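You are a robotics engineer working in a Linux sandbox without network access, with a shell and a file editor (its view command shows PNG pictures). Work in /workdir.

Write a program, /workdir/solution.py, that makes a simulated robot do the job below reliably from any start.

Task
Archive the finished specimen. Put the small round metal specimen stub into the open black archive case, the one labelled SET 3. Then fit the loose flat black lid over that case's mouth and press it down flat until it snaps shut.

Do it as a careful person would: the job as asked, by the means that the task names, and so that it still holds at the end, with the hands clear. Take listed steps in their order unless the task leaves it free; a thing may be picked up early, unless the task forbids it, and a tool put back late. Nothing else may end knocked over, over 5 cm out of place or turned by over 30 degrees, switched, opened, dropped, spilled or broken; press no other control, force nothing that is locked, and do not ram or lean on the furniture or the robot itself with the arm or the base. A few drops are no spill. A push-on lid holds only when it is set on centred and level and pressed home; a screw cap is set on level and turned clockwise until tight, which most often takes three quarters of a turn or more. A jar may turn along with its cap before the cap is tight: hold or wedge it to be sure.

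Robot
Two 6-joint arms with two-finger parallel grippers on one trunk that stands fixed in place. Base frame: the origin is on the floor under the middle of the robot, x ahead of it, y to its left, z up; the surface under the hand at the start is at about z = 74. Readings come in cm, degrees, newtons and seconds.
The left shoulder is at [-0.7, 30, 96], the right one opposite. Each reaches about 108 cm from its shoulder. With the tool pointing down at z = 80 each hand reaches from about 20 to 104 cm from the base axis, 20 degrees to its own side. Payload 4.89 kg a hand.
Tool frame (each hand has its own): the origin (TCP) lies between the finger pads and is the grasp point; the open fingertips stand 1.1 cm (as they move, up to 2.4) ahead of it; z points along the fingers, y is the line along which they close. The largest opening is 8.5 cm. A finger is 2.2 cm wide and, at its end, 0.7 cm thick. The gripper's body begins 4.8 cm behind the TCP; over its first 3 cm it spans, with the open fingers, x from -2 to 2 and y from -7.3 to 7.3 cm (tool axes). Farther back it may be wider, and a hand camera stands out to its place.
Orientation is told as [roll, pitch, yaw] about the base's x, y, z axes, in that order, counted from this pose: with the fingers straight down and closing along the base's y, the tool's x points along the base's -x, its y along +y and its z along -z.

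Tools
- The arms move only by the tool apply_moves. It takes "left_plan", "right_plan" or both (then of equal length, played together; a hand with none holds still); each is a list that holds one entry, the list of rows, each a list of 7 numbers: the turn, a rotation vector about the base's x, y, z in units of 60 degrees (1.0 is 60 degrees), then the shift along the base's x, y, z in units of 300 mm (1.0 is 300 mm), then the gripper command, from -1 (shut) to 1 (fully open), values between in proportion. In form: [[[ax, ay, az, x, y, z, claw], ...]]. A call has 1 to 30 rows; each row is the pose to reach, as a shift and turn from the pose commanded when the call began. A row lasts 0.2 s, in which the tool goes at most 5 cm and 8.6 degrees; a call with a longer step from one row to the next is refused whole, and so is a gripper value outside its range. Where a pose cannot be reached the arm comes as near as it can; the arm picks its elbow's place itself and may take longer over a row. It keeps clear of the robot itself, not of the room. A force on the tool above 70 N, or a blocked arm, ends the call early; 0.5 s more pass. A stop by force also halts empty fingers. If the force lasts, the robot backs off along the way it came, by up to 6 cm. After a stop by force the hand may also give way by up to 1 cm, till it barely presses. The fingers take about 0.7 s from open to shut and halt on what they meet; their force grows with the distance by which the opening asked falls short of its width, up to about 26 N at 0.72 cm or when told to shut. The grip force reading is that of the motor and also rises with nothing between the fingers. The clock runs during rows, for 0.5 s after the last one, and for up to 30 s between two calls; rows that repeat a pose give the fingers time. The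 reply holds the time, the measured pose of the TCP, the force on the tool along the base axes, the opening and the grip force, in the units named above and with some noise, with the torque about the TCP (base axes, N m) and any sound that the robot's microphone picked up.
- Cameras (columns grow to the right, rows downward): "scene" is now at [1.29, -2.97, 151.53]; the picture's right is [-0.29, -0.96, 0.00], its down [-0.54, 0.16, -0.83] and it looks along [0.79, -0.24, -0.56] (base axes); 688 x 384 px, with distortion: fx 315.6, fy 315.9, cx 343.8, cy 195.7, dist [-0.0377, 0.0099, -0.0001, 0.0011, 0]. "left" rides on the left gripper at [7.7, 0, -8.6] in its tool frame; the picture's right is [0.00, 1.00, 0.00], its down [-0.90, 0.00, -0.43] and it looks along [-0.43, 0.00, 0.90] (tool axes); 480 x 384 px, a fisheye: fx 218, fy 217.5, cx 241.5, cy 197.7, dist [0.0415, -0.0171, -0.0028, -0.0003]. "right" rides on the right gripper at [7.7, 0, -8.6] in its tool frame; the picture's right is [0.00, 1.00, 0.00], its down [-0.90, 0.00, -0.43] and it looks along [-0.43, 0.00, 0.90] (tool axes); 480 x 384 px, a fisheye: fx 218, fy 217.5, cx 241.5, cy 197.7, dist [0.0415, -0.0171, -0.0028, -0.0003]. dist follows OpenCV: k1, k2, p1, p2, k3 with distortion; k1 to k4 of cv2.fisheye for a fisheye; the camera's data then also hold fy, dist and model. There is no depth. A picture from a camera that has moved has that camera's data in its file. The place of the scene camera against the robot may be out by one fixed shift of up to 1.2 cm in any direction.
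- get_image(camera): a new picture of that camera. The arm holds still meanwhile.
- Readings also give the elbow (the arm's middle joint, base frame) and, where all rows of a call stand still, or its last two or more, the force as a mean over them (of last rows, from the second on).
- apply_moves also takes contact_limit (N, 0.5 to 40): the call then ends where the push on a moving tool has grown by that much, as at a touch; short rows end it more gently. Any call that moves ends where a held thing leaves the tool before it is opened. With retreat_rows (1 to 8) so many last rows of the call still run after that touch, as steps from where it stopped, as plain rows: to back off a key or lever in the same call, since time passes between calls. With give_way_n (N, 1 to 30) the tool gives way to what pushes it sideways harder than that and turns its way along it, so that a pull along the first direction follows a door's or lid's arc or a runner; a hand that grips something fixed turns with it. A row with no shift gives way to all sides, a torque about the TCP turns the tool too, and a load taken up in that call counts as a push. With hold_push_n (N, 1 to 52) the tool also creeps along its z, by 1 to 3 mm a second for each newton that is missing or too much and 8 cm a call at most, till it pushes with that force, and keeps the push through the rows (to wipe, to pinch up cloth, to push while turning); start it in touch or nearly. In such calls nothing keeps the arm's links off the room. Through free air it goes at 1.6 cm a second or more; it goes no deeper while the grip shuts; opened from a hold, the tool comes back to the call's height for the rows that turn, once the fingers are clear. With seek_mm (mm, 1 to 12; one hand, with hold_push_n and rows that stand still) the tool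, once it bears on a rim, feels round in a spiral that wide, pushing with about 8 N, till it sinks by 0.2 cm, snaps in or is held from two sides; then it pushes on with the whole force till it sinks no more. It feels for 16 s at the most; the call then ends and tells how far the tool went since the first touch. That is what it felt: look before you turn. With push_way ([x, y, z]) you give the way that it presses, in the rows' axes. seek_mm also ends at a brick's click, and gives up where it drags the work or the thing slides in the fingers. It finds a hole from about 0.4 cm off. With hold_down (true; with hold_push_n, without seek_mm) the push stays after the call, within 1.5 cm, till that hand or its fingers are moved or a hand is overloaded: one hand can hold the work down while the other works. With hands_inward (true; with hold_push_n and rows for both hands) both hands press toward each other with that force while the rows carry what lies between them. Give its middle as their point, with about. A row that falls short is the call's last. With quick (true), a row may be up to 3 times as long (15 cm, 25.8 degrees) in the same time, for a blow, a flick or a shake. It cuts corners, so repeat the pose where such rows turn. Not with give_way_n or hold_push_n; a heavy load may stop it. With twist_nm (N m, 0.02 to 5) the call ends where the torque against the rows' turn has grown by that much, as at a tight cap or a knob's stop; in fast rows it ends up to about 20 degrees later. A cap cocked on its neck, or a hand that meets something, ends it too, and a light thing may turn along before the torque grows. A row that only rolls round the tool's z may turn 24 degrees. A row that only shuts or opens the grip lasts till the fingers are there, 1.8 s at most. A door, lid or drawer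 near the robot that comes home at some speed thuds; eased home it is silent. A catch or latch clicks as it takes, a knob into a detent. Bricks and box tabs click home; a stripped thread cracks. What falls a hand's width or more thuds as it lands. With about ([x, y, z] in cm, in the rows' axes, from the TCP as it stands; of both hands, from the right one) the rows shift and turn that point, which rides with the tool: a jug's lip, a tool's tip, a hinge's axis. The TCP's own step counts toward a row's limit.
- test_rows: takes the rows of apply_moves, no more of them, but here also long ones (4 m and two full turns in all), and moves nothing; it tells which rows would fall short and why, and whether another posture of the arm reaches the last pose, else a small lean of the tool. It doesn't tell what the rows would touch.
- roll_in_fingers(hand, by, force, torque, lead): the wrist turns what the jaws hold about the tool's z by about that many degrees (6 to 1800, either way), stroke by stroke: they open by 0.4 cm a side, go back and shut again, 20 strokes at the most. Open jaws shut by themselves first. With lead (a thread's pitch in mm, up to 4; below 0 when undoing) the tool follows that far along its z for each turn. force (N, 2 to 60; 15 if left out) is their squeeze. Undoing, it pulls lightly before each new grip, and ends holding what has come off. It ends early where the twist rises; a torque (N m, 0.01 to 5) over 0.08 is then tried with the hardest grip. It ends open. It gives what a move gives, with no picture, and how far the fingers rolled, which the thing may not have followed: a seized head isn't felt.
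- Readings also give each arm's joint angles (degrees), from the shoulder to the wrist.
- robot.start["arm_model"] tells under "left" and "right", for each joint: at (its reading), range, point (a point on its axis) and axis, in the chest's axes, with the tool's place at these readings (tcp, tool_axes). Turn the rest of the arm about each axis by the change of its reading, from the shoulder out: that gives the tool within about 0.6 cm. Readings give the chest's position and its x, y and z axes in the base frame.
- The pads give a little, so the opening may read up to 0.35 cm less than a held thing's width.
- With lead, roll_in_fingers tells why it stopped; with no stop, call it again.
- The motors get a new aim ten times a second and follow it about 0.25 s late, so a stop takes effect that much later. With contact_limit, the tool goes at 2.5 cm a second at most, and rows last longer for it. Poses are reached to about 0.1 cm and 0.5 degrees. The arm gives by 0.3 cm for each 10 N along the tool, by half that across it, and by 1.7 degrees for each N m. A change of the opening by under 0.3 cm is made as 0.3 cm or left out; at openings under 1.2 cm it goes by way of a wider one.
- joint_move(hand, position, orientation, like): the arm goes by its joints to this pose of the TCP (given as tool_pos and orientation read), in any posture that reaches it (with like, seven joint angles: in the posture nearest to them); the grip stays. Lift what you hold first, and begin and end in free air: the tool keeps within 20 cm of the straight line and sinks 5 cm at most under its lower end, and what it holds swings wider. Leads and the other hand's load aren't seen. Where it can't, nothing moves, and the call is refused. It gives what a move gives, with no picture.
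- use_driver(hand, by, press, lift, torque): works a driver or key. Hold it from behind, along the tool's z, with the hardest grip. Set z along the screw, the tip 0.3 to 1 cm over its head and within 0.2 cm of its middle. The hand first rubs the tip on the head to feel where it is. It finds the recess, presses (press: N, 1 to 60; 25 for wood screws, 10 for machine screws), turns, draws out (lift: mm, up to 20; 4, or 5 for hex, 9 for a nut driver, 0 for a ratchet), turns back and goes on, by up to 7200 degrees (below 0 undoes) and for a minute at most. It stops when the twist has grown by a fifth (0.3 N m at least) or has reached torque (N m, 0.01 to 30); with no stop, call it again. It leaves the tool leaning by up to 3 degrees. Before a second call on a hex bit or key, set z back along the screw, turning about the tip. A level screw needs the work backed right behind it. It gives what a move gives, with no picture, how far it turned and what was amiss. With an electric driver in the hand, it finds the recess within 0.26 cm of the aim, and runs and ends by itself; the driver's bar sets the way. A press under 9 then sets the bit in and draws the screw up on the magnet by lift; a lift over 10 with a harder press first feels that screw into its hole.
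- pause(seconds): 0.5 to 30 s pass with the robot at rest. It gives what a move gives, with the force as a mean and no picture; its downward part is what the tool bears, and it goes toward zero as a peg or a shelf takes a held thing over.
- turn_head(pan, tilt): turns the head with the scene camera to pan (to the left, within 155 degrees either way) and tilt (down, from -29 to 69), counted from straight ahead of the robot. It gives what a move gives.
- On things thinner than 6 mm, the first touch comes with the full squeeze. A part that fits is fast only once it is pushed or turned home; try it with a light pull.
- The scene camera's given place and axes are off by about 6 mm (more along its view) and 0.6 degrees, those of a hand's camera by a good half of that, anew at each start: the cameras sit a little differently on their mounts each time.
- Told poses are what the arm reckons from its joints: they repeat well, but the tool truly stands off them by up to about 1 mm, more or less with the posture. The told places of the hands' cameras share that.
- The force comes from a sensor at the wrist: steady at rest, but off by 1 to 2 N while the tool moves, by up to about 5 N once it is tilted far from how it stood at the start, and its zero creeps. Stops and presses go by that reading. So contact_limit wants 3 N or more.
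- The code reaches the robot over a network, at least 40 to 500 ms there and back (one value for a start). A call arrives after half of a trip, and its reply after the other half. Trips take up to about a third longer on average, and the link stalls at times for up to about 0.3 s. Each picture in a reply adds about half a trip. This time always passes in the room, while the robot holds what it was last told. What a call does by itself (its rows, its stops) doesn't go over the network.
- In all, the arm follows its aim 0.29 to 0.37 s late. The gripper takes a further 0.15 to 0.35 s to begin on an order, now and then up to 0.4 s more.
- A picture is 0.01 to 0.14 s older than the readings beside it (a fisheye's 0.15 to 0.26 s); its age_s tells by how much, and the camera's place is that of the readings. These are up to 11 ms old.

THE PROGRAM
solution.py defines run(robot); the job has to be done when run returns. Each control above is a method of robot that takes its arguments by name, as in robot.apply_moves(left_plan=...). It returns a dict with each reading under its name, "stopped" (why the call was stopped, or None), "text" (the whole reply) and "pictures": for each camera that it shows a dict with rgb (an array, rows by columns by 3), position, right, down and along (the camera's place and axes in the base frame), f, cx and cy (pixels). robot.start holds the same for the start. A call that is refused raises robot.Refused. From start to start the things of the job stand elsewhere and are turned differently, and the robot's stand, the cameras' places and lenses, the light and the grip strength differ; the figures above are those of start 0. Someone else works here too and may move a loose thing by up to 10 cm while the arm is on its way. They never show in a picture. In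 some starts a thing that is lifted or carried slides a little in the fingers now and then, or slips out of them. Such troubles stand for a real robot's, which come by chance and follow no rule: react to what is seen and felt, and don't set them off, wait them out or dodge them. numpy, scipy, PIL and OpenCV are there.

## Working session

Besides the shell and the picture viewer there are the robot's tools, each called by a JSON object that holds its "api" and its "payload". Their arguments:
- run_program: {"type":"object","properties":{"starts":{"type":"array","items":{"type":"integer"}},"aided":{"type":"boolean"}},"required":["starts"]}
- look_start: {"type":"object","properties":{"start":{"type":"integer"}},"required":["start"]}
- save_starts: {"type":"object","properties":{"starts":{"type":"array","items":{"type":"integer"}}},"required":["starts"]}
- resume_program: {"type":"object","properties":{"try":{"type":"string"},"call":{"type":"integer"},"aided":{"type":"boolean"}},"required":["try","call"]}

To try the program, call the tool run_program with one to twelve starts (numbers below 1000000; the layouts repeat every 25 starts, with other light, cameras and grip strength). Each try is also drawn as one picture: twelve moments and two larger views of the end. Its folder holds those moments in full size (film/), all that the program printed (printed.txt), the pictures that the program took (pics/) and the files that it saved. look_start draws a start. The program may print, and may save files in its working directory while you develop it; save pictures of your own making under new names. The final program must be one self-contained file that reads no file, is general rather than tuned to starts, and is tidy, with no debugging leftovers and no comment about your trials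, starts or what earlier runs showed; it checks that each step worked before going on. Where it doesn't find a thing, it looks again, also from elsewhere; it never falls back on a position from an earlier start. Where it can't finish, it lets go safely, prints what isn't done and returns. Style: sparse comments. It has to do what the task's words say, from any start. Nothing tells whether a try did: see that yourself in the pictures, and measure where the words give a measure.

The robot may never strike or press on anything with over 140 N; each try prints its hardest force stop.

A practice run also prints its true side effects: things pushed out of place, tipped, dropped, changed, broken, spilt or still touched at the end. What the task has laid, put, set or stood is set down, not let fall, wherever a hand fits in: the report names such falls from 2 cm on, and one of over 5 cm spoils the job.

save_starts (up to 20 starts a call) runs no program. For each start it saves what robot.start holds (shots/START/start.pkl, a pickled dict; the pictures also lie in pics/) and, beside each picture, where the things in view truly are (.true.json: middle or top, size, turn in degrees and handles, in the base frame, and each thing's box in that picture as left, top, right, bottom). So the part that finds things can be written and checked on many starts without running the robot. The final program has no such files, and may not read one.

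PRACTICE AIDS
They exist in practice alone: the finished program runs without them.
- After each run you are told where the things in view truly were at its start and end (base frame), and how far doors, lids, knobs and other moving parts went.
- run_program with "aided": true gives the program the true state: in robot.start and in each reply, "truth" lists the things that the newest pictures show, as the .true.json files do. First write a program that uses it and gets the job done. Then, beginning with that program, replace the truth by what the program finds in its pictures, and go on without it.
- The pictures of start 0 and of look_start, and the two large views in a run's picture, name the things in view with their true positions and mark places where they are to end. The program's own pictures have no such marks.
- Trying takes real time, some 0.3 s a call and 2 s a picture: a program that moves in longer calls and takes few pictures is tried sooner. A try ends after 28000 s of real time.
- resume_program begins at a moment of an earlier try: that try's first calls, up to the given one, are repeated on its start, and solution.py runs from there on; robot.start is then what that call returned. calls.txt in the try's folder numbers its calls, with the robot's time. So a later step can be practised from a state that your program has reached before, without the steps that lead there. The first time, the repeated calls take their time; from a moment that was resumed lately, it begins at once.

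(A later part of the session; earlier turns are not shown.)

```bash
cd /workdir/dev; sed -n 265,470p p3_job.py
```

```text
            if case is None:
                spot = find_case([view, self.hover("right", at(self.bench, 20, 10, 116))], self.bench)
                self.case = pose_at((*spot[:2], RIM), spot[2])
                continue
            steady, self.case = np.linalg.norm(case[:2] - self.case[:2]) < 1.5, case
            if steady:
                return view
        raise Mishap("the open case was not found")

    def calibrate(self, far):
        """Find the right camera's mounting error from views of the rim with the wrist turned."""
        views = [self.look_into_case()]
        for side in (-90, 90):
            poses = [pose_at(at((*self.case[:2], self.case[5] + side), 5, 0, RIM + z), wrap(self.case[5] + side)) for z in (9, 13, 18)]
            pose = self.choose("right", poses, np.arange(3) * 0.3, need=1.5)
            if pose is not None and abs(pose[5]) < 135:
                self.travel("right", pose)
                views.append(self.look("right"))
        yaw = wrap(self.case[5], 180)
        views.append(self.hover("right", at((*self.case[:2], yaw), 2, 12, RIM + 7), yaw))
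        case, error = fit_face(views + [far], self.case, CASE_LEEWAY, True, calibrate=True)
        log("calibrated", len(views), case, error)
        if case is not None:
            self.case, self.mount["right"] = case, error

    def spot_stub(self, view, expected=None, reach=BENCH_SPAN):
        """The likeliest stub in the view, lying any way up, and its score, which is raised near the expected place."""
        surfaces = [(self.bench, (0, 0, 0), (BENCH_DEPTH, BENCH_SPAN, TABLE), 0), (self.bench, *FIXTURES["shut cases"])]
        surfaces += [] if self.lid is None else [slab(spot_of(self.lid), TABLE, self.lid[2])]
        best = None, 0.0
        for surface in surfaces:
            for *point, score in stub_candidates(view, surface, self.boxes(above=surface[2][2]), expected, reach):
                if expected is not None:
                    score *= np.interp(np.linalg.norm((point - expected)[:2]), [5, 10], [1.3, 1])
                if score > best[1] and sum(np.linalg.norm(point - other) < 1.5 for other in self.letdowns) < 2:
                    best = np.array(point), score
        log("spot stub", *best)
        return best

    def under_lid(self, point):
        if self.lid is None or point[2] > self.lid[2] - STUB_HEIGHT:
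            return False
        x, y, _ = np.abs(local(spot_of(self.lid), point))
        return x < LENGTH / 2 + STUB_RADIUS and y < WIDTH / 2 + STUB_RADIUS

    def hiding_place(self):
        """A place under the lid's ends that the lost stub may have rolled to, or None, and the score that would outdo it."""
        if self.lost_at is not None:
            ends = place(self.bench, [(x, 22, STUB_LEVEL) for x in (3.7, 16.3)])
            for end in sorted(ends, key=lambda end: np.linalg.norm(end - self.lost_at)):
                tried = any(np.linalg.norm(end - other) < 1.5 for other in self.letdowns)
                if np.linalg.norm((end - self.lost_at)[:2]) < 20 and self.under_lid(end) and not tried:
                    return end, 0.25
        return None, 0.19

    def search_stub(self):
        """Look round from where the stub was last known; None if there is no sign of it."""
        viewpoints = [(hand, at(self.bench, *point)) for hand, *point in VIEWPOINTS]
        if self.lost_at is not None:
            hand = "left" if local(self.bench, self.lost_at)[1] > 44 else "right"
            viewpoints.append((hand, np.array([*self.lost_at[:2], TABLE + 26])))
            viewpoints.sort(key=lambda item: np.linalg.norm((item[1] - self.lost_at)[:2]))
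        best = (None, 0.35) if self.released else self.hiding_place()
        for hand, point in viewpoints:
            self.park(OTHER[hand])
            best = max(best, self.spot_stub(self.hover(hand, point), self.lost_at), key=lambda item: item[1])
            if best[1] > 0.35:
                break
        return best[0]

    def find_stub(self):
        """Look for the stub in the case, if it has been lifted that high, and then round the bench."""
        if self.raised:
            self.stored = any(stub_shows_inside(self.look_into_case(height), self.case) for height in (10, 5, 7))
            if self.stored:
                return
            self.search_lid()
        self.stub = self.search_stub()
        if self.stub is None and not self.released:
            raise Mishap("the stub was not found")
        if self.stub is None:
            print("The stub does not show in the dark case, but it left the hand in its mouth and lies nowhere else.")
            self.stored = True

    def stub_grasp(self):
        """The hand to take the stub with, its pose and its opening, or None; roomy and plain grasps come first."""
        boxes, rim = self.boxes(above=self.stub[2] - STUB_HEIGHT / 2), self.stub + circle(STUB_RADIUS, 0.4)[::6]
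        y = local(self.bench, self.stub)[1]
        tries = [item for item in STUB_TRIES if STRETCH[item[0]][0] < y < STRETCH[item[0]][1]]
        for hand, opening, need, cramped in sorted(tries, key=lambda item: item[0] == "left" and y < FIXTURES["binder"][0][1]):
            options = lattice(around(0, 135, 15), *(CRAMPED_GRASPS if cramped else PLAIN_GRASPS))
            stages = [backed(grips_on_stub(self.stub, opening, options), back) for back in (0, 2, 4, 6)]
            eyes = stages[-1][:, None, :3] + (tool_axes(stages[-1]) @ HAND_CAMERA)[:, None]
            costs = np.abs(options - [0, STUB_LEAN[hand], 0, 0]) @ [0.003, 0.035, 0.06, 0.8]
            costs += 0.1 * np.maximum(-30 - options[:, 1], 0) + 4 * np.any([screened(eyes, rim, box) for box in boxes], 0).mean(1)
            grasp = self.first_in_reach(hand, stages, hand_spheres(opening), boxes, costs, need)
            if grasp is not None:
                return hand, grasp, opening
        return None

    def stub_drag(self):
        """The hand to slide the stub out of a nook with, its pose on the stub's top and the shift."""
        options = lattice(around(0, 54, 9), np.arange(-30, 61, 6), around(0, 90, 15), [0, 0.6])
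        poses = np.pad(options[:, :3], ((0, 0), (3, 0)))
        corners = place(poses, lattice([-1.1, 1.1], [-0.7, 0.7], [-tip_reach(0)]))
        lowness = np.exp(-corners[..., 2:] / 0.1)
        poses[:, :3] = self.stub + UP * STUB_HEIGHT / 2 - (lowness * corners).sum(1) / lowness.sum(1)
        poses[:, 0] += options[:, 3]
        costs, boxes = np.abs(options) @ [0.01, 0.02, 0.005, 0.8], self.boxes()
        for hand, way in DRAG_WAYS:
            way = turn(UP * self.bench[2]) @ way
            track = between(self.stub, self.stub + way, 6)
            if min(box_distance(track, box).min() for box in boxes) < 1.1 or local(self.bench, track)[-1, 0] < 4:
                continue
            stages = [shifted(poses, share * way + rise * UP) for share, rise in ((0, 0), (0, 0.7), (0.3, 0), (0.3, 1.5), (1, 3.5))]
            touch = self.first_in_reach(hand, stages, hand_spheres(0), boxes, costs, 0.2)
            if touch is not None:
                return hand, touch, way
        self.forget_stub()
        raise Mishap("no hand can get at the stub")

    def drag_stub(self):
        """Slide the upright stub into the open, pressing lightly on its top with shut fingertips."""
        hand, touch, way = self.stub_drag()
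        log("drag", hand, touch)
        self.park(OTHER[hand])
        self.fingers(hand, 0.0)
        self.travel(hand, shifted(touch, way + 3.5 * UP))
        seen = upright_stub(self.look(hand), self.stub)
        log("drag ring", seen)
        if seen is None:
            self.forget_stub()
            raise Mishap("the stub does not stand where it was seen")
        touch, self.stub = shifted(touch, seen - self.stub - 0.04 * way), seen
        self.letdowns.append(seen)
        if self.feel(hand, shifted(touch, 0.7 * UP), 0.4) or not self.feel(hand, shifted(touch, -0.5 * UP), 0.1):
            raise Mishap("the fingers did not get onto the stub")
        start = self.pose(hand)
        self.play(hand, between(start, shifted(start, way), 25), hold_push_n=3, push_way=[0, 0, -1])
        self.stub = seen + way
        self.back_off()

    def uncover_stub(self):
        """Shift the lid along its stand, away from the stub under its end."""
        self.park("left")
        self.measure_lid()
        way = -np.sign(local(spot_of(self.lid_home), self.stub)[0])
        places = [compose(self.lid_home, pose_at((way * shift, 0, 0))) for shift in (3.2, 2.8, 2.4)]
        if any(same_place(self.lid, place, 0.8) for place in places):
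            self.forget_stub()
            raise Mishap("no hand can get at the stub beside the lid's stand")
        self.take_lid(self.lid_grip(DEEP_BITES[1:], places[:1])[0])
        self.move("right", shifted(self.pose("right"), 1.5 * UP))
        self.lid = self.set_down("right", places, np.arange(3))

    def forget_stub(self):
        self.letdowns.append(self.stub)
        self.stub, self.lost_at = None, self.stub

    def measure_stub(self, hand):
        view = self.look(hand)
        if not self.mount[hand].any():
            self.mount[hand] = mounting_error(view.lens, view.tool, view.width)
            view.correct(self.mount[hand])
        seen = upright_stub(view, self.stub)
        log("ring", seen, self.mount[hand][:3])
        if seen is None:
            seen, score = self.spot_stub(view, self.stub, 12)
            if score < 0.23:
                self.forget_stub()
                raise Mishap("the stub is not where it was seen")
        return seen

    def pick_stub(self):
        for _ in range(4):
            choice = self.stub_grasp()
            if choice is None:
                return self.uncover_stub() if self.under_lid(self.stub) else self.drag_stub()
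            hand, grasp, opening = choice
            self.park(OTHER[hand])
            self.fingers(hand, opening)
            self.travel(hand, backed(grasp, 6))
            seen = self.measure_stub(hand)
            shift, self.stub = seen - self.stub, seen
            grasp = shifted(grasp, shift)
            if np.linalg.norm(shift) < 0.8 and self.choose(hand, [grasp], need=0.1, above=seen[2] - STUB_HEIGHT / 2) is not None:
                break
        else:
            self.forget_stub()
            raise Mishap("the stub does not stay in one place")
        self.move(hand, backed(grasp, 3.6))
        self.letdowns.append(self.stub)
        if self.feel(hand, grasp, 0.4) and stride(self.pose(hand), grasp) > 0.5:
            raise Mishap("a finger met something beside the stub")
        self.grasp(hand, "stub")
        self.held = compose(inverse(grasp), pose_at(self.stub, grasp[5])) * SQUARED_UP
        self.stub, self.perch, self.letdowns = None, None, []
        self.raised = self.released = False
        lifted = self.choose(hand, [shifted(grasp, 1.5 * UP)], need=1.0)
        self.move(hand, backed(grasp, 4) if lifted is None else lifted)

    def set_down(self, hand, places, costs=0.0):
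        """Lower the load at the best of these places until it touches, and let go. Gives its pose there."""
        goal = self.choose(hand, [shifted(compose(place, inverse(self.held)), 1.5 * UP) for place in places], costs)
        self.travel(hand, goal)
        if not self.feel(hand, shifted(goal, -2.4 * UP), 0.15):
```

```bash
cd /workdir/dev; cat p1_vision.py
```

```text
"""Put the specimen stub into the open archive case, then fit its lid and snap it shut.

Lengths are in cm and angles in degrees, in the base frame. A "spot" is (x, y, yaw) and
a "pose" is (x, y, z, roll, pitch, yaw), as the robot reads it out.
"""
import cv2
import numpy as np
from scipy.ndimage import gaussian_filter1d, map_coordinates
from scipy.optimize import least_squares
from scipy.spatial.transform import Rotation

TABLE = 74.0
LENGTH, WIDTH, HEIGHT, WALL = 17.0, 7.2, 18.4, 0.3
RIM = TABLE + HEIGHT
LID_THICK, LID_BEVEL, STAND_HEIGHT = 0.6, 0.17, 3.5
STUB_RADIUS, STUB_HEIGHT = 1.25, 1.8
LID_LEVELS = (TABLE + STAND_HEIGHT + LID_THICK, TABLE + LID_THICK)
BENCH_DEPTH, BENCH_SPAN = 45.0, 110.0
CASE_LEEWAY = (1, 1, 0, 0, 0, 5)

OPEN = 8.5
UP = np.array([0.0, 0.0, 1.0])
FINGERS_DOWN = np.diag([-1.0, 1.0, -1.0])


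def turn(vector):
    return Rotation.from_rotvec(vector, degrees=True).as_matrix()


def wrap(angle, period=360.0):
    return (angle + period / 2) % period - period / 2


def place(spots, points):
    """Points given in the frame of a spot or pose (or of many), in the base frame."""
    spots, points = np.asarray(spots, float), np.asarray(points, float)
    if spots.shape[-1] == 6:
        return spots[..., None, :3] + points @ np.swapaxes(attitude(spots), -1, -2)
    spots = spots[..., None, :]
    c, s = np.cos(np.radians(spots[..., 2])), np.sin(np.radians(spots[..., 2]))
    x = spots[..., 0] + c * points[:, 0] - s * points[:, 1]
    y = spots[..., 1] + s * points[:, 0] + c * points[:, 1]
    return np.stack([x, y, np.broadcast_to(points[:, 2], x.shape)], -1)


def at(spot, x, y, z):
    return place(spot, [[x, y, z]])[0]


def local(spot, points):
    return (np.asarray(points) - [spot[0], spot[1], 0.0]) @ turn(UP * spot[2])


def lattice(*axes):
    return np.stack(np.meshgrid(*axes, indexing="ij"), -1).reshape(-1, len(axes))


def around(middle, reach, step):
    return middle + np.arange(-reach, reach + step / 2, step)


def circle(radius, z):
    angles = np.radians(np.arange(0, 360, 10))
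    return np.column_stack([radius * np.cos(angles), radius * np.sin(angles), np.full(len(angles), z)])


def tip_reach(width):
    """How far the fingertips stand ahead of the TCP at this opening."""
    return float(np.interp(width, [2.4, 3.5, 5.0, 6.5, 7.2, OPEN], [2.42, 2.35, 2.16, 1.81, 1.62, 1.14]))


def corner_drop(lean):
    """How far a leaning fingertip's lower corner lies below its middle."""
    return 1.1 * abs(np.sin(np.radians(lean)))


def pose_at(point, yaw=0.0, pitch=0.0, roll=0.0):
    return np.array([*point, roll, pitch, yaw], float)


def spot_of(pose):
    return pose[[0, 1, 5]]


def attitude(pose):
    return Rotation.from_euler("xyz", np.asarray(pose)[..., 3:], degrees=True).as_matrix()


def compose(pose, inner):
    """A pose that is given in the frame of another, in the base frame."""
    angles = Rotation.from_matrix(attitude(pose) @ attitude(inner)).as_euler("xyz", degrees=True)
    return np.concatenate([pose[..., :3] + (attitude(pose) @ inner[..., :3, None])[..., 0], angles], -1)


def inverse(pose):
    angles = Rotation.from_matrix(attitude(pose).T).as_euler("xyz", degrees=True)
    return np.concatenate([-pose[:3] @ attitude(pose), angles])


def tool_axes(pose):
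    return attitude(pose) @ FINGERS_DOWN


def shifted(pose, shift):
    return np.concatenate([pose[..., :3] + shift, pose[..., 3:]], -1)


def backed(pose, distance):
    return shifted(pose, -distance * tool_axes(pose)[..., 2])


def same_place(one, other, tolerance):
    return np.linalg.norm(one[:2] - other[:2]) < tolerance and abs(wrap(one[5] - other[5], 180)) < 5 * tolerance


class View:
    """A picture with its camera. Places outside it or behind the hand read as NaN."""

    def __init__(self, picture, tool=None, width=OPEN):
        self.lens, self.tool, self.width = picture, tool, width
        self.grey = picture["rgb"].astype(np.float32).mean(2)
        self.bright = np.percentile(self.grey, 75)
        self.held_lid = None
        self.correct(np.zeros(6))

    def correct(self, error):
        """Apply a mounting error: a shift and a turn, both in the camera's own axes."""
        axes = np.column_stack([self.lens[key] for key in ("right", "down", "along")])
        self.eye = self.lens["position"] + axes @ error[:3]
        self.axes = axes @ turn(error[3:])

    def pixels(self, points):
        x, y, z = np.moveaxis((points - self.eye) @ self.axes, -1, 0)
        lens, k = self.lens, self.lens["dist"]
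        r = np.hypot(x, y) + 1e-9
        angle = np.arctan2(r, z)
        if lens["model"] == "fisheye":
            scale = angle * np.polyval([k[3], k[2], k[1], k[0], 1], angle ** 2) / r
        else:
            r2 = np.tan(np.minimum(angle, 1.1)) ** 2
            scale = np.polyval([k[4], k[1], k[0], 1], r2) * np.sqrt(r2) / r
        return lens["f"] * x * scale + lens["cx"], lens["fy"] * y * scale + lens["cy"], angle

    def through(self, points, z):
        """Where the lines of sight to these points cross the level z."""
        return self.eye + (points - self.eye) * (z - self.eye[2]) / (points[..., 2:] - self.eye[2])

    def hidden(self, points):
        if self.tool is None:
            return False
        axes = tool_axes(self.tool)
        eye = (self.eye - self.tool[:3]) @ axes
        dx, dy, dz = np.moveaxis((points - self.eye) @ axes, -1, 0)
        half, tip = self.width / 2, tip_reach(self.width)
        hidden = -dx > 1.35 * dz
        for x in (-1.4, 0.0, 1.4):
            t = (x - eye[0]) / np.minimum(dx, -1e-6)
            y, z = np.abs(eye[1] + t * dy), eye[2] + t * dz
            hidden |= (z < tip + 0.6) & (y > half - 0.5) & (y < half + 1.7)
            hidden |= (z < tip - 2.2) & (y > half - 0.5 + 0.9 * np.minimum(z - tip + 3.0, 0)) & (y < 9.0)
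        if self.held_lid is not None:
            eye, rays = (self.eye - self.held_lid[:3]) @ attitude(self.held_lid), (points - self.eye) @ attitude(self.held_lid)
            x, y, _ = np.moveaxis(eye - rays * eye[2] / np.minimum(rays[..., 2:], -1e-6), -1, 0)
            hidden |= (np.abs(x) < LENGTH / 2 + 1.5) & (np.abs(y) < WIDTH / 2 + 0.5)
        return hidden

    def sample(self, points, image=None):
        u, v, angle = self.pixels(points)
        values = map_coordinates(self.grey if image is None else image, [v, u], order=1, cval=np.nan)
        return np.where((angle > 1.04) | self.hidden(points), np.nan, values)

    def shade(self):
        """Logarithmic brightness, so that differences do not depend on the exposure."""
        return np.log(cv2.GaussianBlur(self.grey, (0, 0), 0.7) + 0.06 * self.bright)


def contrast(views, pairs, spots, scale=0.4, floor=-1.0):
    """For each spot, how well the first point of every pair looks lighter than the second."""
    pairs, total = np.asarray(pairs, float), np.zeros(len(spots))
    for view in views:
        shade = view.shade()
        for i in range(0, len(spots), 2000):
            light, dark = (view.sample(place(spots[i:i + 2000], pairs[:, k]), shade) for k in (0, 1))
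            total[i:i + 2000] += np.nan_to_num(np.tanh((light - dark) / scale)).clip(floor).mean(1)
    return total / len(views)


def best_spot(views, pairs, spots, scale=0.4, floor=-1.0):
    scores = contrast(views, pairs, spots, scale, floor)
    return spots[scores.argmax()], scores.max()


def peak_spot(views, pairs, spots, scale):
    """The middle of the best-scoring spots, which is finer than their spacing."""
    scores = contrast(views, pairs, spots, scale)
    weights = np.maximum(scores - 0.9 * scores.max(), 1e-9)
    return weights @ spots / weights.sum(), scores.max()


def outline(inset, z, spacing=2.0):
    """Points round a case-sized rectangle, moved inward by inset, and the outward normals there."""
    a, b = LENGTH / 2, WIDTH / 2
    long, short = (np.linspace(1 - h, h - 1, int(round(2 * h / spacing))) for h in (a, b))
    rows = [(x, s * (b - inset), z, 0, s, 0) for s in (-1, 1) for x in long]
    rows += [(s * (a - inset), y, z, s, 0, 0) for s in (-1, 1) for y in short]
    return np.hsplit(np.array(rows, float), 2)


def bench_pairs(gap):
    """Light and dark points either side of the bench's edges and of the two shut cases."""
    top = RIM + LID_THICK
    pairs = [((gap, y, TABLE), (0, y, TABLE - gap)) for y in np.arange(3, 75, 6)]
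    pairs += [((BENCH_DEPTH - gap, y, TABLE), (BENCH_DEPTH + gap, y, TABLE)) for y in np.arange(45, 90, 5)]
    pairs += [((x, gap, TABLE), (x, -gap, TABLE)) for x in np.arange(2, 44, 4)]
    pairs += [((x, 29.6 + gap, top), (x, 29.6 - gap, top)) for x in np.arange(24, 40, 3)]
    pairs += [((22.5, 14.2 - gap, z), (22.5, 14.2 + gap, z)) for z in (76, 79, 82)]
    pairs += [((22.5, 29.6 + gap, z), (22.5, 29.6 - gap, z)) for z in (76, 79, 82, 85, 92)]
    for y in (16.0, 17.8, 19.6, 24.2, 26.0, 27.8):
        pairs += [((39.5 + gap, y, top), (39.5 - gap, y, top)), ((22.5, y, 89.3), (22.5, y, 86.2)),
                  ((22.5, y, 89.3), (22.5, y, 92.0))]
    return pairs


def find_bench(views, near=None):
    """The spot of the bench's front right corner and how clearly it is seen."""
    if near is None:
        near, _ = best_spot(views, bench_pairs(1.3), lattice(around(50, 24, 1.5), around(-30, 30, 1.5), around(0, 9, 3)))
    for _ in range(3):
        fine = lattice(around(near[0], 2.4, 0.3), around(near[1], 2.4, 0.3), around(near[2], 2.5, 0.5))
        near, score = peak_spot(views, bench_pairs(0.6), fine, 0.6)
    return near, score


def border_pairs(z, inside, outside):
    inner, normal = outline(inside, z)
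    return np.stack([inner + normal * (inside + outside), inner], 1)


def bench_spots(bench, xs, ys, yaws):
    grid = lattice(xs, ys, yaws)
    return np.column_stack([place(bench, grid)[:, :2], grid[:, 2] + bench[2]])


def off_shut_cases(bench, spots):
    x, y, _ = local(bench, spots).T
    return spots[(x < 19) | (y < 11.5) | (y > 43)]


def sharpen(views, pairs, spot, reach=1.5, floor=-1.0):
    spots = lattice(around(spot[0], reach, 0.25), around(spot[1], reach, 0.25), around(spot[2], 9, 1.5))
    return best_spot(views, pairs, spots, floor=floor)[0]


def find_case(views, bench):
    """The spot of a case-sized mouth that is nearly black, and darker than what lies round it."""
    spots = off_shut_cases(bench, bench_spots(bench, np.arange(0, BENCH_DEPTH), np.arange(-2, 32), np.arange(-90, 90, 7.5)))
    inside = place(spots, lattice([-6, -2, 2, 6], [-1.5, 1.5], [RIM]))
    scores = contrast(views, border_pairs(RIM, WALL + 0.7, 0.7), spots, 0.6)
    for view in views:
        darker = np.log(0.26 * view.bright) - view.sample(inside, view.shade())
        scores += 0.5 * np.nan_to_num(np.tanh(darker / 0.4)).mean(1) / len(views)
    return spots[scores.argmax()]


def mouth_shows(view, case):
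    """The share of the case's mouth, as far as it is in view, that looks black."""
    shades = view.sample(place(case, lattice(np.arange(-7.5, 8), [-2.5, -1, 1, 2.5], [0])))
    return (shades < 0.26 * view.bright).sum() / max(np.isfinite(shades).sum(), 1)


def stub_shows_inside(view, case):
    """Whether a stub-sized light disc or ring stands out from the grain on the case's black floor."""
    middles = place(case, lattice(around(0, 7, 0.15), around(0, 2.1, 0.15), [2 - HEIGHT]))
    x, y, _ = local(spot_of(case), view.through(middles, RIM)).T
    middles = middles[(np.abs(x) < LENGTH / 2 - 1.5) & (np.abs(y) < WIDTH / 2 - 1.5)]
    grey = cv2.GaussianBlur(view.grey, (0, 0), 0.6)
    rim, floor = (view.sample(middles[:, None] + circle(radius, 0), grey).mean(1) for radius in (1.15, 1.6))
    steps = (rim - floor)[np.isfinite(rim - floor)]
    return len(steps) > 300 and steps.max() - np.median(steps) > 7.1 * np.median(np.abs(steps - np.median(steps)))


def trace(view, face, open_top):
    """Rays, in the camera's axes, to the edge of a lid's top face or the inner edge of a case's rim."""
    points, normals = outline(WALL * open_top, 0, 1.3)
    if not open_top:
        # Where the camera sees the lid's side, the outline is that side's lower edge.
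        facing = (((view.eye - face[:3]) @ attitude(face) - points) * normals).sum(1) > 0
        points[:, 2] = np.where(facing, LID_BEVEL - LID_THICK, -LID_BEVEL)
    offsets, along = around(0, 0.64, 0.04), np.linspace(-0.55, 0.55, 9)
    strips = (points[:, None, None] + normals[:, None, None] * offsets[:, None, None]
              + np.cross(UP, normals)[:, None, None] * along[:, None])
    profiles = view.sample(face[:3] + strips @ attitude(face).T).mean(2)
    seen = np.isfinite(profiles).all(1)
    points, normals, profiles = points[seen], normals[seen], profiles[seen]
    if open_top and seen.any():
        # Capping at the rim's own brightness hides the stronger outer edge.
        profiles = np.minimum(profiles, np.median(profiles[:, np.searchsorted(offsets, WALL / 2)]))
    if not open_top:
        # Over the black mouth the lid is the lighter side of its edge.
        profiles = profiles * np.where(profiles.min(1) < 0.55 * profiles[:, :4].mean(1), -1, 1)[:, None]
    slope = gaussian_filter1d(profiles, 1.3, axis=1, order=1, mode="nearest")
    peaks = slope.max(1, keepdims=True)
    weights = np.maximum(slope - 0.6 * peaks, 1e-9) * (np.abs(offsets - offsets[slope.argmax(1), None]) < 0.17)
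    found = points + normals * (weights @ offsets / weights.sum(1))[:, None]
    rays = (face[:3] + found @ attitude(face).T - view.eye) @ view.axes
    clear = peaks[:, 0] > (0.006 if open_top else 0.025) * view.bright
    return rays[clear], points[clear], normals[clear], seen.sum() if open_top else clear.sum()


def edge_errors(view, face, rays, points, normals):
    eye, rays = (view.eye - face[:3]) @ attitude(face), rays @ view.axes.T @ attitude(face)
    return ((eye - rays * (eye[2] - points[:, 2:]) / rays[:, 2:] - points) * normals).sum(1)


def fit_face(views, face, leeway, open_top, calibrate=False):
    """Fit a rim or lid top to its edges. Gives its pose, or None, and the camera's error if asked for."""
    guess, leeway = face, np.maximum(leeway, 1e-4)
    scale = np.concatenate([leeway, [0.3] * 3 + [0.35] * 3 if calibrate else []])
    unknown = np.zeros(len(scale))

    def errors(unknown):
        values = unknown * scale
        for view in views if calibrate else []:
            view.correct(values[6:])
        return [edge_errors(view, compose(guess, values[:6]), *edges[:3]) for view, edges in zip(views, traces)]

    for _ in range(4):
        traces = [trace(view, face, open_top) for view in views]
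        unknown = least_squares(lambda u: np.concatenate(errors(u) + [0.02 * u]), unknown, loss="cauchy", f_scale=0.06).x
        face = compose(guess, unknown[:6] * leeway)
    good = np.abs(np.concatenate(errors(unknown))) < 0.13
    sides = np.abs(np.concatenate([edges[2] for edges in traces])[good]).sum(0)
    sound = good.sum() >= 0.6 * sum(edges[3] for edges in traces) and sides[0] >= 3 and sides[1] >= (8 if open_top else 5)
    return (face if sound else None), (unknown * scale)[6:]


def measure_case(view, bench, expected):
    """The pose of the open case's rim, where it is expected or else anywhere on the bench, or None."""
    for search in (lambda: spot_of(expected), lambda: find_case([view], bench)):
        spot = sharpen([view], border_pairs(RIM, WALL + 0.2, -WALL / 2), search())
        case, _ = fit_face([view], pose_at((*spot[:2], RIM), spot[2]), CASE_LEEWAY, True)
        if case is not None:
            return case
    return None


def fit_lid(views, near, reach):
    """The pose of a level lid's top face within reach of this one, or None."""
    pairs = border_pairs(near[2], 0.25, 0.25)
    spot = sharpen(views, np.concatenate([pairs, pairs[:, ::-1]]), spot_of(near), reach, 0.0)
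    return fit_face(views, pose_at((*spot[:2], near[2]), spot[2]), CASE_LEEWAY, False)[0]


def find_lid(views, bench):
    """The pose of a lid-sized dark top on the stand or the bench, or None."""
    spots = off_shut_cases(bench, bench_spots(bench, np.arange(0, BENCH_DEPTH), np.arange(0, 40), np.arange(-90, 90, 7.5)))
    found = [(*best_spot(views, border_pairs(z, 0.8, 0.8), spots, 0.6, 0.0), z) for z in LID_LEVELS]
    spot, score, z = max(found, key=lambda item: item[1])
    log("find lid", spot, z, score)
    if score < 0.52:
        return None
    spot = sharpen(views, border_pairs(z, 0.25, 0.25), spot, floor=0.0)
    return pose_at((*spot[:2], z), spot[2])


def box_distance(points, box):
    spot, low, high, margin = box
    points = local(spot, points)
    return np.linalg.norm(np.maximum(np.maximum(np.subtract(low, points), points - high), 0), axis=-1) - margin


def screened(eye, points, box):
    """Whether the box, a little enlarged, stands between the eye and each point."""
    spot, low, high, margin = box
    eye = local(spot, eye)
    rays = local(spot, points) - eye + 1e-9
    enter, leave = (np.subtract(low, margin + 0.2) - eye) / rays, (np.add(high, margin + 0.2) - eye) / rays
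    first, last = np.minimum(enter, leave).max(-1), np.maximum(enter, leave).min(-1)
    return (first < last) & (first < 1) & (last > 0)


def mounting_error(picture, tool, width):
    """The shift of a hand's camera that puts the pads where they are seen; zero if they do not show well."""
    half, tip = width / 2, tip_reach(width) - 0.2
    edge = [(x, tip) for x in (-0.6, 0, 0.6)] + [(-1.12, z) for z in tip - np.arange(0.5, 3.4, 0.7)]
    pairs = [((x, half - 0.15, z), (x, half + 0.15, z)) for x, z in edge]
    pairs += [((1.18, y, tip + 0.1), (0.78, y, tip - 0.1)) for y in half + np.linspace(0.1, 0.6, 4)]
    pairs = np.concatenate([pairs, np.multiply(pairs, [1, -1, 1])]) @ FINGERS_DOWN
    view = View(picture)
    shifts = lattice(around(0, 0.9, 0.06), around(0, 0.9, 0.06), around(0, 0.9, 0.3)) @ view.axes.T
    seen, score = peak_spot([view], pairs, tool + np.pad(shifts, ((0, 0), (0, 3))), 0.6)
    return np.pad((tool - seen)[:3] @ view.axes, (0, 3)) * (score > 0.7)


def upright_stub(view, near):
    """The middle of the stub near this point, from the black disc on its top; None if that does not show."""
    pairs = np.stack([circle(radius, near[2] + 0.78) for radius in (1.4, 1.0)], 1)
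    spot, score = peak_spot([view], pairs, lattice(around(near[0], 3, 0.1), around(near[1], 3, 0.1), [0]), 0.4)
    return np.array([*spot[:2], near[2]]) if score > 0.65 else None


def structure(dx, dy):
    """How much the brightness varies, in the direction where it varies least, round each cell."""
    seen = np.isfinite(dx + dy)
    disc = cv2.getStructuringElement(cv2.MORPH_ELLIPSE, (31, 31)).astype(float)
    count = cv2.filter2D(seen.astype(float), -1, disc) + 1
    x, y, xx, yy, xy = (cv2.filter2D(np.where(seen, term, 0), -1, disc) / count for term in (dx, dy, dx * dx, dy * dy, dx * dy))
    xx, yy, xy = xx - x * x, yy - y * y, xy - x * y
    return np.sqrt(np.maximum((xx + yy) / 2 - np.hypot((xx - yy) / 2, xy), 0)) * seen


def outline_scores(plan, room):
    """How well a closed, stub-sized outline of any shade shows round each millimetre cell of a plan view."""
    dx, dy = np.gradient(cv2.GaussianBlur(plan, (5, 5), 1.3).astype(float), 0.1)
    # Squaring the gradient makes light-to-dark and dark-to-light edges count alike.
    edges = np.nan_to_num((dx + 1j * dy) ** 2) / (np.nan_to_num(dx ** 2 + dy ** 2) + 0.01)
    layers = [layer.astype(np.float32) for layer in (edges.real, edges.imag, 0.12 * np.isnan(dx + dy))]
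    cells, scores = np.add.outer(around(0, 2, 0.1), 1j * around(0, 2, 0.1)), 0.0
    # On end the stub looks round, on its side nearly square.
    for corners, heading in ((0, 0), (0.11, 0), (0.11, 30), (0.11, 60)):
        gap = np.abs(cells) - STUB_RADIUS - corners * (1 + np.cos(4 * (np.angle(cells) - np.radians(heading))))
        normals, sectors = np.arctan2(*np.gradient(gap)[::-1]), []
        for way in np.exp(1j * np.radians(np.arange(0, 360, 60))):
            weights = np.exp(-(gap / 0.3) ** 2 - (1.5 * np.angle(cells / way)) ** 2)
            kernels = weights / weights.sum() * [np.cos(2 * normals), np.sin(2 * normals), np.ones_like(gap)]
            sectors.append(sum(cv2.filter2D(layer, -1, kernel) for layer, kernel in zip(layers, kernels)))
        scores = np.maximum(scores, np.mean(sectors, 0) - 0.6 * np.std(sectors, 0))
    # Soft shadows beside things can close an outline too, but have little structure.
    return scores * np.interp(structure(dx, dy) * np.interp(room, [1, 5], [1, 3]), [0.1, 0.32], [0, 1])


def stub_candidates(view, surface, screens, near, reach):
    """Rows of (x, y, z, score) for what may be the stub on top of the surface box, within reach of a point."""
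    spot, low, high, _ = surface
    low, high = np.add(low, [0.4, 0.4, 0]), np.subtract(high, [0.4, 0.4, 0])
    middle = low if near is None else local(spot, near)
    xs, ys = (np.arange(max(low[k], middle[k] - reach) - 2, min(high[k], middle[k] + reach) + 2, 0.1) for k in (0, 1))
    if min(len(xs), len(ys)) < 42:
        return []
    points = place(spot, lattice(xs, ys, [high[2] + 1.3])).reshape(len(xs), len(ys), 3)
    plan = view.sample(points, np.log(view.grey + 0.06 * view.bright))
    plan[box_distance(view.through(points, high[2]), (spot, low, high, 0)) > 0.01] = np.nan
    for box in screens:
        plan[screened(view.eye, points, box)] = np.nan
    scores = outline_scores(plan, np.min([box_distance(points + 2 * UP, box) for box in screens], 0))
    peaks = (scores == cv2.dilate(scores, np.ones((25, 25)))) & (scores > 0.1)
    found = []
    for i, j in np.argwhere(peaks[20:-20, 20:-20]) + 20:
        patch = np.s_[i - 9:i + 10, j - 9:j + 10]
        weights = np.maximum(scores[patch] - 0.4 * scores[i, j], 0)
        found.append((*np.tensordot(weights / weights.sum(), points[patch], 2)[:2], high[2] + STUB_HEIGHT / 2, scores[i, j]))
    return found
```

```bash
cd /workdir/dev; cat p2_model.py spy.py ed.py lg.sh sm.py; cat mkx.sh x9.py; ls /workdir /workdir/runs 2>/dev/null | tail -50
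```

```text
# Fixtures, measured from the bench's front right corner: (low corner, high corner, margin).
FIXTURES = {
    "binder": ((12.5, 33.0, TABLE), (37.5, 40.0, TABLE + 29), 0),
    "shut cases": ((22.5, 14.2, TABLE), (39.5, 29.6, RIM + LID_THICK), 0),
    "stand": ((5.5, 19.0, TABLE), (14.5, 25.0, TABLE + STAND_HEIGHT), 0),
    "duct": ((44.0, -50, 87), (60, 200, 98.5), 0),
    "wall": ((48.5, -200, 0), (60, 200, 250), 0),
    "coater": ((-14, -50, 60), (36, -12.5, 92), 0),
    "chamber": ((18.8, -27.5, 92), (18.8, -27.5, 114), 11.3),
    "chamber handle": ((4.5, -32, 113), (23, -23, 120), 0),
    "post": ((21, -18, 92), (25.5, -14, 110.3), 0),
    "cable foot": ((27.8, -14, 93), (29, -9, 102), 0.5),
    "cable": ((27.2, -14, 102), (29, -6.1, 112), 0.5),
    "cable arch": ((28.3, -25, 112), (29, -9, 117), 0.5),
}

SIDE = {"left": 1.0, "right": -1.0}
HAND_CAMERA = np.array([7.7, 0.0, -8.6])
SHOULDER = np.array([6.0, 42.0, 96.0])
UPPER_ARM, FOREARM, WRIST_ACROSS, WRIST_AHEAD, WRIST_BACK = 42.5, 39.2, 12.7, 10.0, 24.2
WRIST_TWIST = 168.0


def hand_spheres(width):
    """The gripper, its camera and the last link as rows of (x, y, z, radius) in the tool frame."""
    half, tip = width / 2, tip_reach(width)
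    side = [(x, half + 0.35, tip - 0.4, 0.4) for x in (-0.7, 0.7)]
    side += [(x, half + 0.7, tip - z, 0.7) for x in (-0.45, 0.45) for z in (1.4, 2.6)]
    side += [(0, half + 1.0, tip - 4.2, 1.4), (0, 2.0, -6.5, 2.1), (-4.3, 1.1, -9.8, 1.5), (-4.3, 1.1, -11.5, 1.5)]
    side += list(np.linspace((0, half + 2.2, tip - 5.2, 1.5), (0, 5.0 + 0.2 * half, -6.3 - 0.6 * half, 1.6), 4))
    rows = side + [(x, -y, z, r) for x, y, z, r in side]
    rows += [(8.4, 0, -10.1, 2.4), (5.5, 0, -11.5, 1.6)] + [(0, 0, z, 4.0) for z in (-11.5, -14, -16.5, -19, -23, -26)]
    return np.array(rows)


def arm_spheres(hand, poses, carried):
    """Centres and radii of spheres that cover the arm at each pose, and whether it reaches them."""
    axes, tcp = tool_axes(poses), poses[:, :3]
    shoulder = SHOULDER * [1, SIDE[hand], 1]
    last = tcp - WRIST_BACK * axes[:, :, 2]
    dx, dy = (last - shoulder)[:, :2].T
    heading = np.arctan2(dy, dx) + SIDE[hand] * np.arcsin(np.minimum(13.3 / np.hypot(dx, dy), 1))
    ahead = np.column_stack([np.cos(heading), np.sin(heading), 0 * heading])
    left = np.cross(UP, ahead)
    link = np.cross(axes[:, :, 2], left)
    link /= np.linalg.norm(link, axis=1, keepdims=True)
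    middle = last - WRIST_AHEAD * link
    first = middle + WRIST_ACROSS * SIDE[hand] * left
    out, rise = ((first - shoulder) * ahead).sum(1), first[:, 2] - shoulder[2]
    span = np.hypot(out, rise)
    lift = np.arctan2(rise, out) + np.arccos(np.minimum((UPPER_ARM ** 2 + span ** 2 - FOREARM ** 2) / (2 * UPPER_ARM * span), 1))
    elbow = shoulder + UPPER_ARM * (np.cos(lift)[:, None] * ahead + np.sin(lift)[:, None] * UP)
    covers = ((last, middle, (0.4, 0.8)), (middle, first, (-0.15, 0.15, 0.5, 0.85, 1.16)), (first, elbow, np.arange(0.1, 0.8, 0.1)))
    links = [a + t * (b - a) for a, b, steps in covers for t in steps]
    bulge = [middle + t * (first - middle) + 4.4 * (np.cos(a) * ahead + np.sin(a) * UP)
             for t in (0.75, 1.0, 1.2) for a in np.radians([-90, -60, -30, 0, 30])]
    centres = np.concatenate([tcp[:, None] + carried[:, :3] @ axes.transpose(0, 2, 1), np.stack(links + bulge, 1)], 1)
    twist = np.degrees(np.arccos(np.clip(-(link * axes[:, :, 0]).sum(1), -1, 1)))
    reachable = (span < UPPER_ARM + FOREARM - 0.8) & (twist < WRIST_TWIST)
    return centres, np.concatenate([carried[:, 3], [4.1] * len(links), [3.2] * len(bulge)]), reachable


def clearance(hand, poses, carried, boxes):
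    """The least gap between the arm and the boxes at each pose; negative where it is out of reach."""
    centres, radii, reachable = arm_spheres(hand, np.atleast_2d(poses), carried)
    gaps = np.min([(box_distance(centres, box) - radii).min(1) for box in boxes], 0)
    headroom = (centres[..., 2] - radii - TABLE)[:, radii > 1.45].min(1)
    return np.where(reachable, np.minimum(gaps, headroom), -5.0)


def slab(spot, low, high):
    return spot, (-LENGTH / 2, -WIDTH / 2, low), (LENGTH / 2, WIDTH / 2, high), 0


def walls(spot):
    a, b = LENGTH / 2, WIDTH / 2
    corners = [((-a, y, TABLE), (a, y + WALL, RIM)) for y in (-b, b - WALL)]
    corners += [((x, -b, TABLE), (x + WALL, b, RIM)) for x in (-a, a - WALL)]
    return [(spot, low, high, 0) for low, high in corners]


def between(start, end, count):
    return start + np.linspace(0, 1, count + 1)[1:, None] * (end - start)


def stride(start, end):
    return np.linalg.norm(end[:3] - start[:3]) + 0.15 * np.abs(end[3:] - start[3:]).sum()


def eased(start, end):
    count = int(1.6 * max(np.linalg.norm(end[:3] - start[:3]) / 4.4, np.abs(end[3:] - start[3:]).sum() / 7.5)) + 2
    return start + (1 - np.cos(between(0, np.pi, count))) / 2 * (end - start)


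def fall_risk(poses, bench):
    """A cost for carrying something high up or near the bench's edges."""
    x, y, z = local(bench, poses[:, :3]).T
    return (0.08 * (z - TABLE) + 0.3 * np.maximum(8 - np.minimum(x, y), 0)).sum()


def detours(start, goal, bench):
    """Lists of corner poses between start and goal: none, over the top, or round the side."""
    level = max(start[2], goal[2])
    ways = [[]]
    for z in [level] + [z for z in (82, 90, 99, 104, 110, 116, 122) if z > level]:
        up, down = shifted(start, UP * (z - start[2])), shifted(goal, UP * (z - goal[2]))
        ways += [[up, down], [up, np.concatenate([down[:3], up[3:]]), down]]
    ways += [[np.concatenate([point, [level], goal[3:]])] for point in between(start[:2], goal[:2], 5)[:-1]]
    for point in place(bench, lattice([3, 5, 8, 14, 20, 26, 32, 38], np.arange(4, 72, 6), [level])):
        ways += [[np.concatenate([point, angles])] for angles in (start[3:], goal[3:])]
    return ways


def route(hand, start, goal, carried, boxes, bench, loaded):
    """Corner poses of a short way to the goal that keeps clear of the boxes, or None."""
    need = min(1.0, clearance(hand, np.array([start, goal]), carried, boxes).min() - 0.2)
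    best, lowest = None, np.inf
    for leave, enter in ((0, 0), (0, 9), (9, 0), (9, 9)):
        first, last = backed(start, leave), backed(goal, enter)
        ways = [[first, *way, last, goal] for way in detours(first, last, bench)]
        paths = [np.concatenate([between(a, b, int(stride(a, b)) + 1) for a, b in zip([start] + way, way)]) for way in ways]
        costs = [len(path) + 2 * len(way) + loaded * fall_risk(path, bench) for way, path in zip(ways, paths)]
        for i in np.argsort(costs):
            if costs[i] >= lowest:
                break
            gaps = clearance(hand, paths[i], carried, boxes)
            cost = costs[i] + (np.maximum(2.5 - gaps, 0) ** 2).sum()
            if gaps.min() > need and cost < lowest:
                best, lowest = ways[i], cost
        if best is not None:
            return [corner for corner, before in zip(best, [start] + best) if stride(before, corner) > 0.4]
    return None


import pickle as _pickle, time as _time, traceback as _tb
np.set_printoptions(precision=2, suppress=True, linewidth=200)
_LOG = []
def log(*a):
    _LOG.append(' '.join(str(np.round(x, 2)) if isinstance(x, (float, np.floating, np.ndarray)) else str(x) for x in a))
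class _Spy:
    def __init__(s, r): s._r = r; s.start = r.start; s.Refused = r.Refused; s.rec = [('start', {}, r.start)]; s.n = 0
    def __getattr__(s, name):
        def f(**kw):
            g = getattr(s._r, name)(**kw); s.n += 1
            s.rec.append((name, kw, g))
            if name == 'get_image': _LOG.append(f'   #{s.n} image {kw["camera"]}')
            else:
                h = 'left' if 'left_plan' in kw else 'right'
                _LOG.append(f'   #{s.n} t{g["time_s"]} {name if name != "apply_moves" else ""} {h[0]} {g[h+"_tool_pos"]} {g[h+"_orientation"]} w{g[h+"_width"]} g{g[h+"_gripper_force"]} F{g[h+"_contact_force"]} {[k for k in kw if "plan" not in k] or ""} {(g["stopped"] or "")[:110]} {g.get("heard") or ""}')
            return g
        return f
_run = run
def run(robot):
    s = _Spy(robot)
    try:
        _run(s)
    except Exception:
        _LOG.append(_tb.format_exc()); raise
    finally:
        open('log.txt', 'w').write('\n'.join(_LOG) + '\n'); _pickle.dump(s.rec, open('rec.pkl', 'wb'))
class F:
    def __init__(s,n): s.n=n; s.s=open(n).read()
    def rep(s,a,b):
        assert s.s.count(a)==1,(s.s.count(a),a)
        s.s=s.s.replace(a,b); s.w()
    def cut(s,a,b,new):
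        i=s.s.index(a); j=s.s.index(b,i) if b else len(s.s); s.s=s.s[:i]+new+s.s[j:]; s.w()
    def w(s): open(s.n,'w').write(s.s)
V,M,J=F('p1_vision.py'),F('p2_model.py'),F('p3_job.py')
# lg.sh run [from [to]] : compact log
awk -v a=${2:-0} -v b=${3:-9999} '/^ *#[0-9]/{n=substr($1,2)+0} n>=a&&n<=b' /workdir/runs/$1/log.txt | grep -v ' image \(left\|right\)$XXX' | sed -e 's/, / /g; s/  */ /g; s/the force on the tool changed by as much.*/TOUCH/; s/stopped in row/row/; s/(\(left\|right\) hand)://; s/\[.contact_limit.\]/CL/' | cut -c1-170
# one-line summaries of runs: sm.py prefix
import sys,glob,re,pickle,numpy as np
for d in sorted(glob.glob(f'/workdir/runs/{sys.argv[1]}_start*'),key=lambda p:int(p.split('start')[-1])):
    if not glob.glob(d+'/log.txt'): continue
    L=open(d+'/log.txt').read().split('\n'); out=[]; t0=None; dist=0; last=None
    for l in L:
        m=re.match(r'\s+#(\d+) t([\d.]+) (\w*) ([lr]) \[(.*?)\] \[(.*?)\] w([\d.]+) g([\d.-]+)',l)
        if m and m[3]=='':
            p=np.array(eval(m[5])); w=float(m[7]); g=float(m[8]); t=float(m[2])
            if t0 is not None: dist+=np.linalg.norm(p-last)
            if "left the tool" in l and t0 is not None: out.append(f'SLIP#{m[1]} {m[4]} {t-t0:.1f}s {dist:.0f}cm'); t0=None
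            elif g>15 and w>1.4:
                if t0 is None: t0=t; dist=0
            else: t0=None
            last=p
            if 'snap' in l: out.append('snap '+re.search(r'F\[.*?\]',l)[0].split()[-1][:-1])
        if l.startswith('LOST'): out[-1:]=[(out[-1] if out else '')+' '+re.sub(r'\s+',' ',l[5:])]
        if l.startswith('MISHAP') and 'slipped' not in l: out.append('!'+l[7:])
        if l.startswith('seat'): out.append(re.sub(r'\s+',' ',l))
        if l.startswith('Traceback'): out.append('CRASH')
    print(d.split('/')[-1],'; '.join(out))
cd /workdir/dev; (cat p1_vision.py p2_model.py p3_job.py; echo; cat $1; cat spy.py) > ../solution.py; python3 -m py_compile ../solution.py

def run(robot):
    global SHALLOW_BITE
    job = Job(robot)
    job.bench = np.array([54.07, -37.08, 0.11]); job.case = pose_at((79.29, -34.54, RIM), -1.6)
    job.lid = pose_at((79.35, -32.12, 93), -1.73); job.lid_home = pose_at((64, -15, 78.1)); job.mount["right"] = np.array([0.18, -0.06, -0.34, 0.03, 0.23, 0.12])
    def truth():
        r = robot.get_image(camera="right")
        return [(x['centre'], x.get('tilt'), x['yaw']) for x in r['truth'] if 'case' in x['name'] and abs(x['centre'][1] + 32) < 6]
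    for bite in (0.9, 0.75, 0.62):
        job.take_lid(shifted(job.lid_grip([0.48], [job.seat()])[0], (0.48 - bite) * UP))
        job.move("right", shifted(job.pose("right"), 1.0 * UP))
        log("HELD", bite, job.pose("right"), truth())
        job.lay_lid(job.seat(), 1.0)
        job.measure_lid()
        log("LAID", truth())
        job.take_lid(shifted(job.lid_grip([0.48], [job.seat()])[0], -0.1 * UP))
        job.move("right", shifted(job.pose("right"), 0.8 * UP))
        log("HELD back", job.pose("right"), truth())
        job.lay_lid(compose(job.seat(), pose_at((0, 2.4, 0))), 0.8)
        job.measure_lid()
029_start0
029_start10
029_start13
029_start16
029_start2
029_start5
030_start20
030_start7
031_start1
031_start10
031_start12
031_start19
031_start22
031_start4
031_start5
031_start7
032_start7
033_start7
034_start1
034_start5
034_start7
035_start5
036_start10
036_start13
036_start2
036_start5
038_start100
038_start101
038_start102
038_start103
038_start104
038_start105
039_start105
040_start106
040_start107
040_start108
040_start109
040_start110
040_start111
040_start112
040_start113
040_start114
040_start115
041_start110
042_start110
043_start110
044_start115
045_start115
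046_start107
047_start114
```

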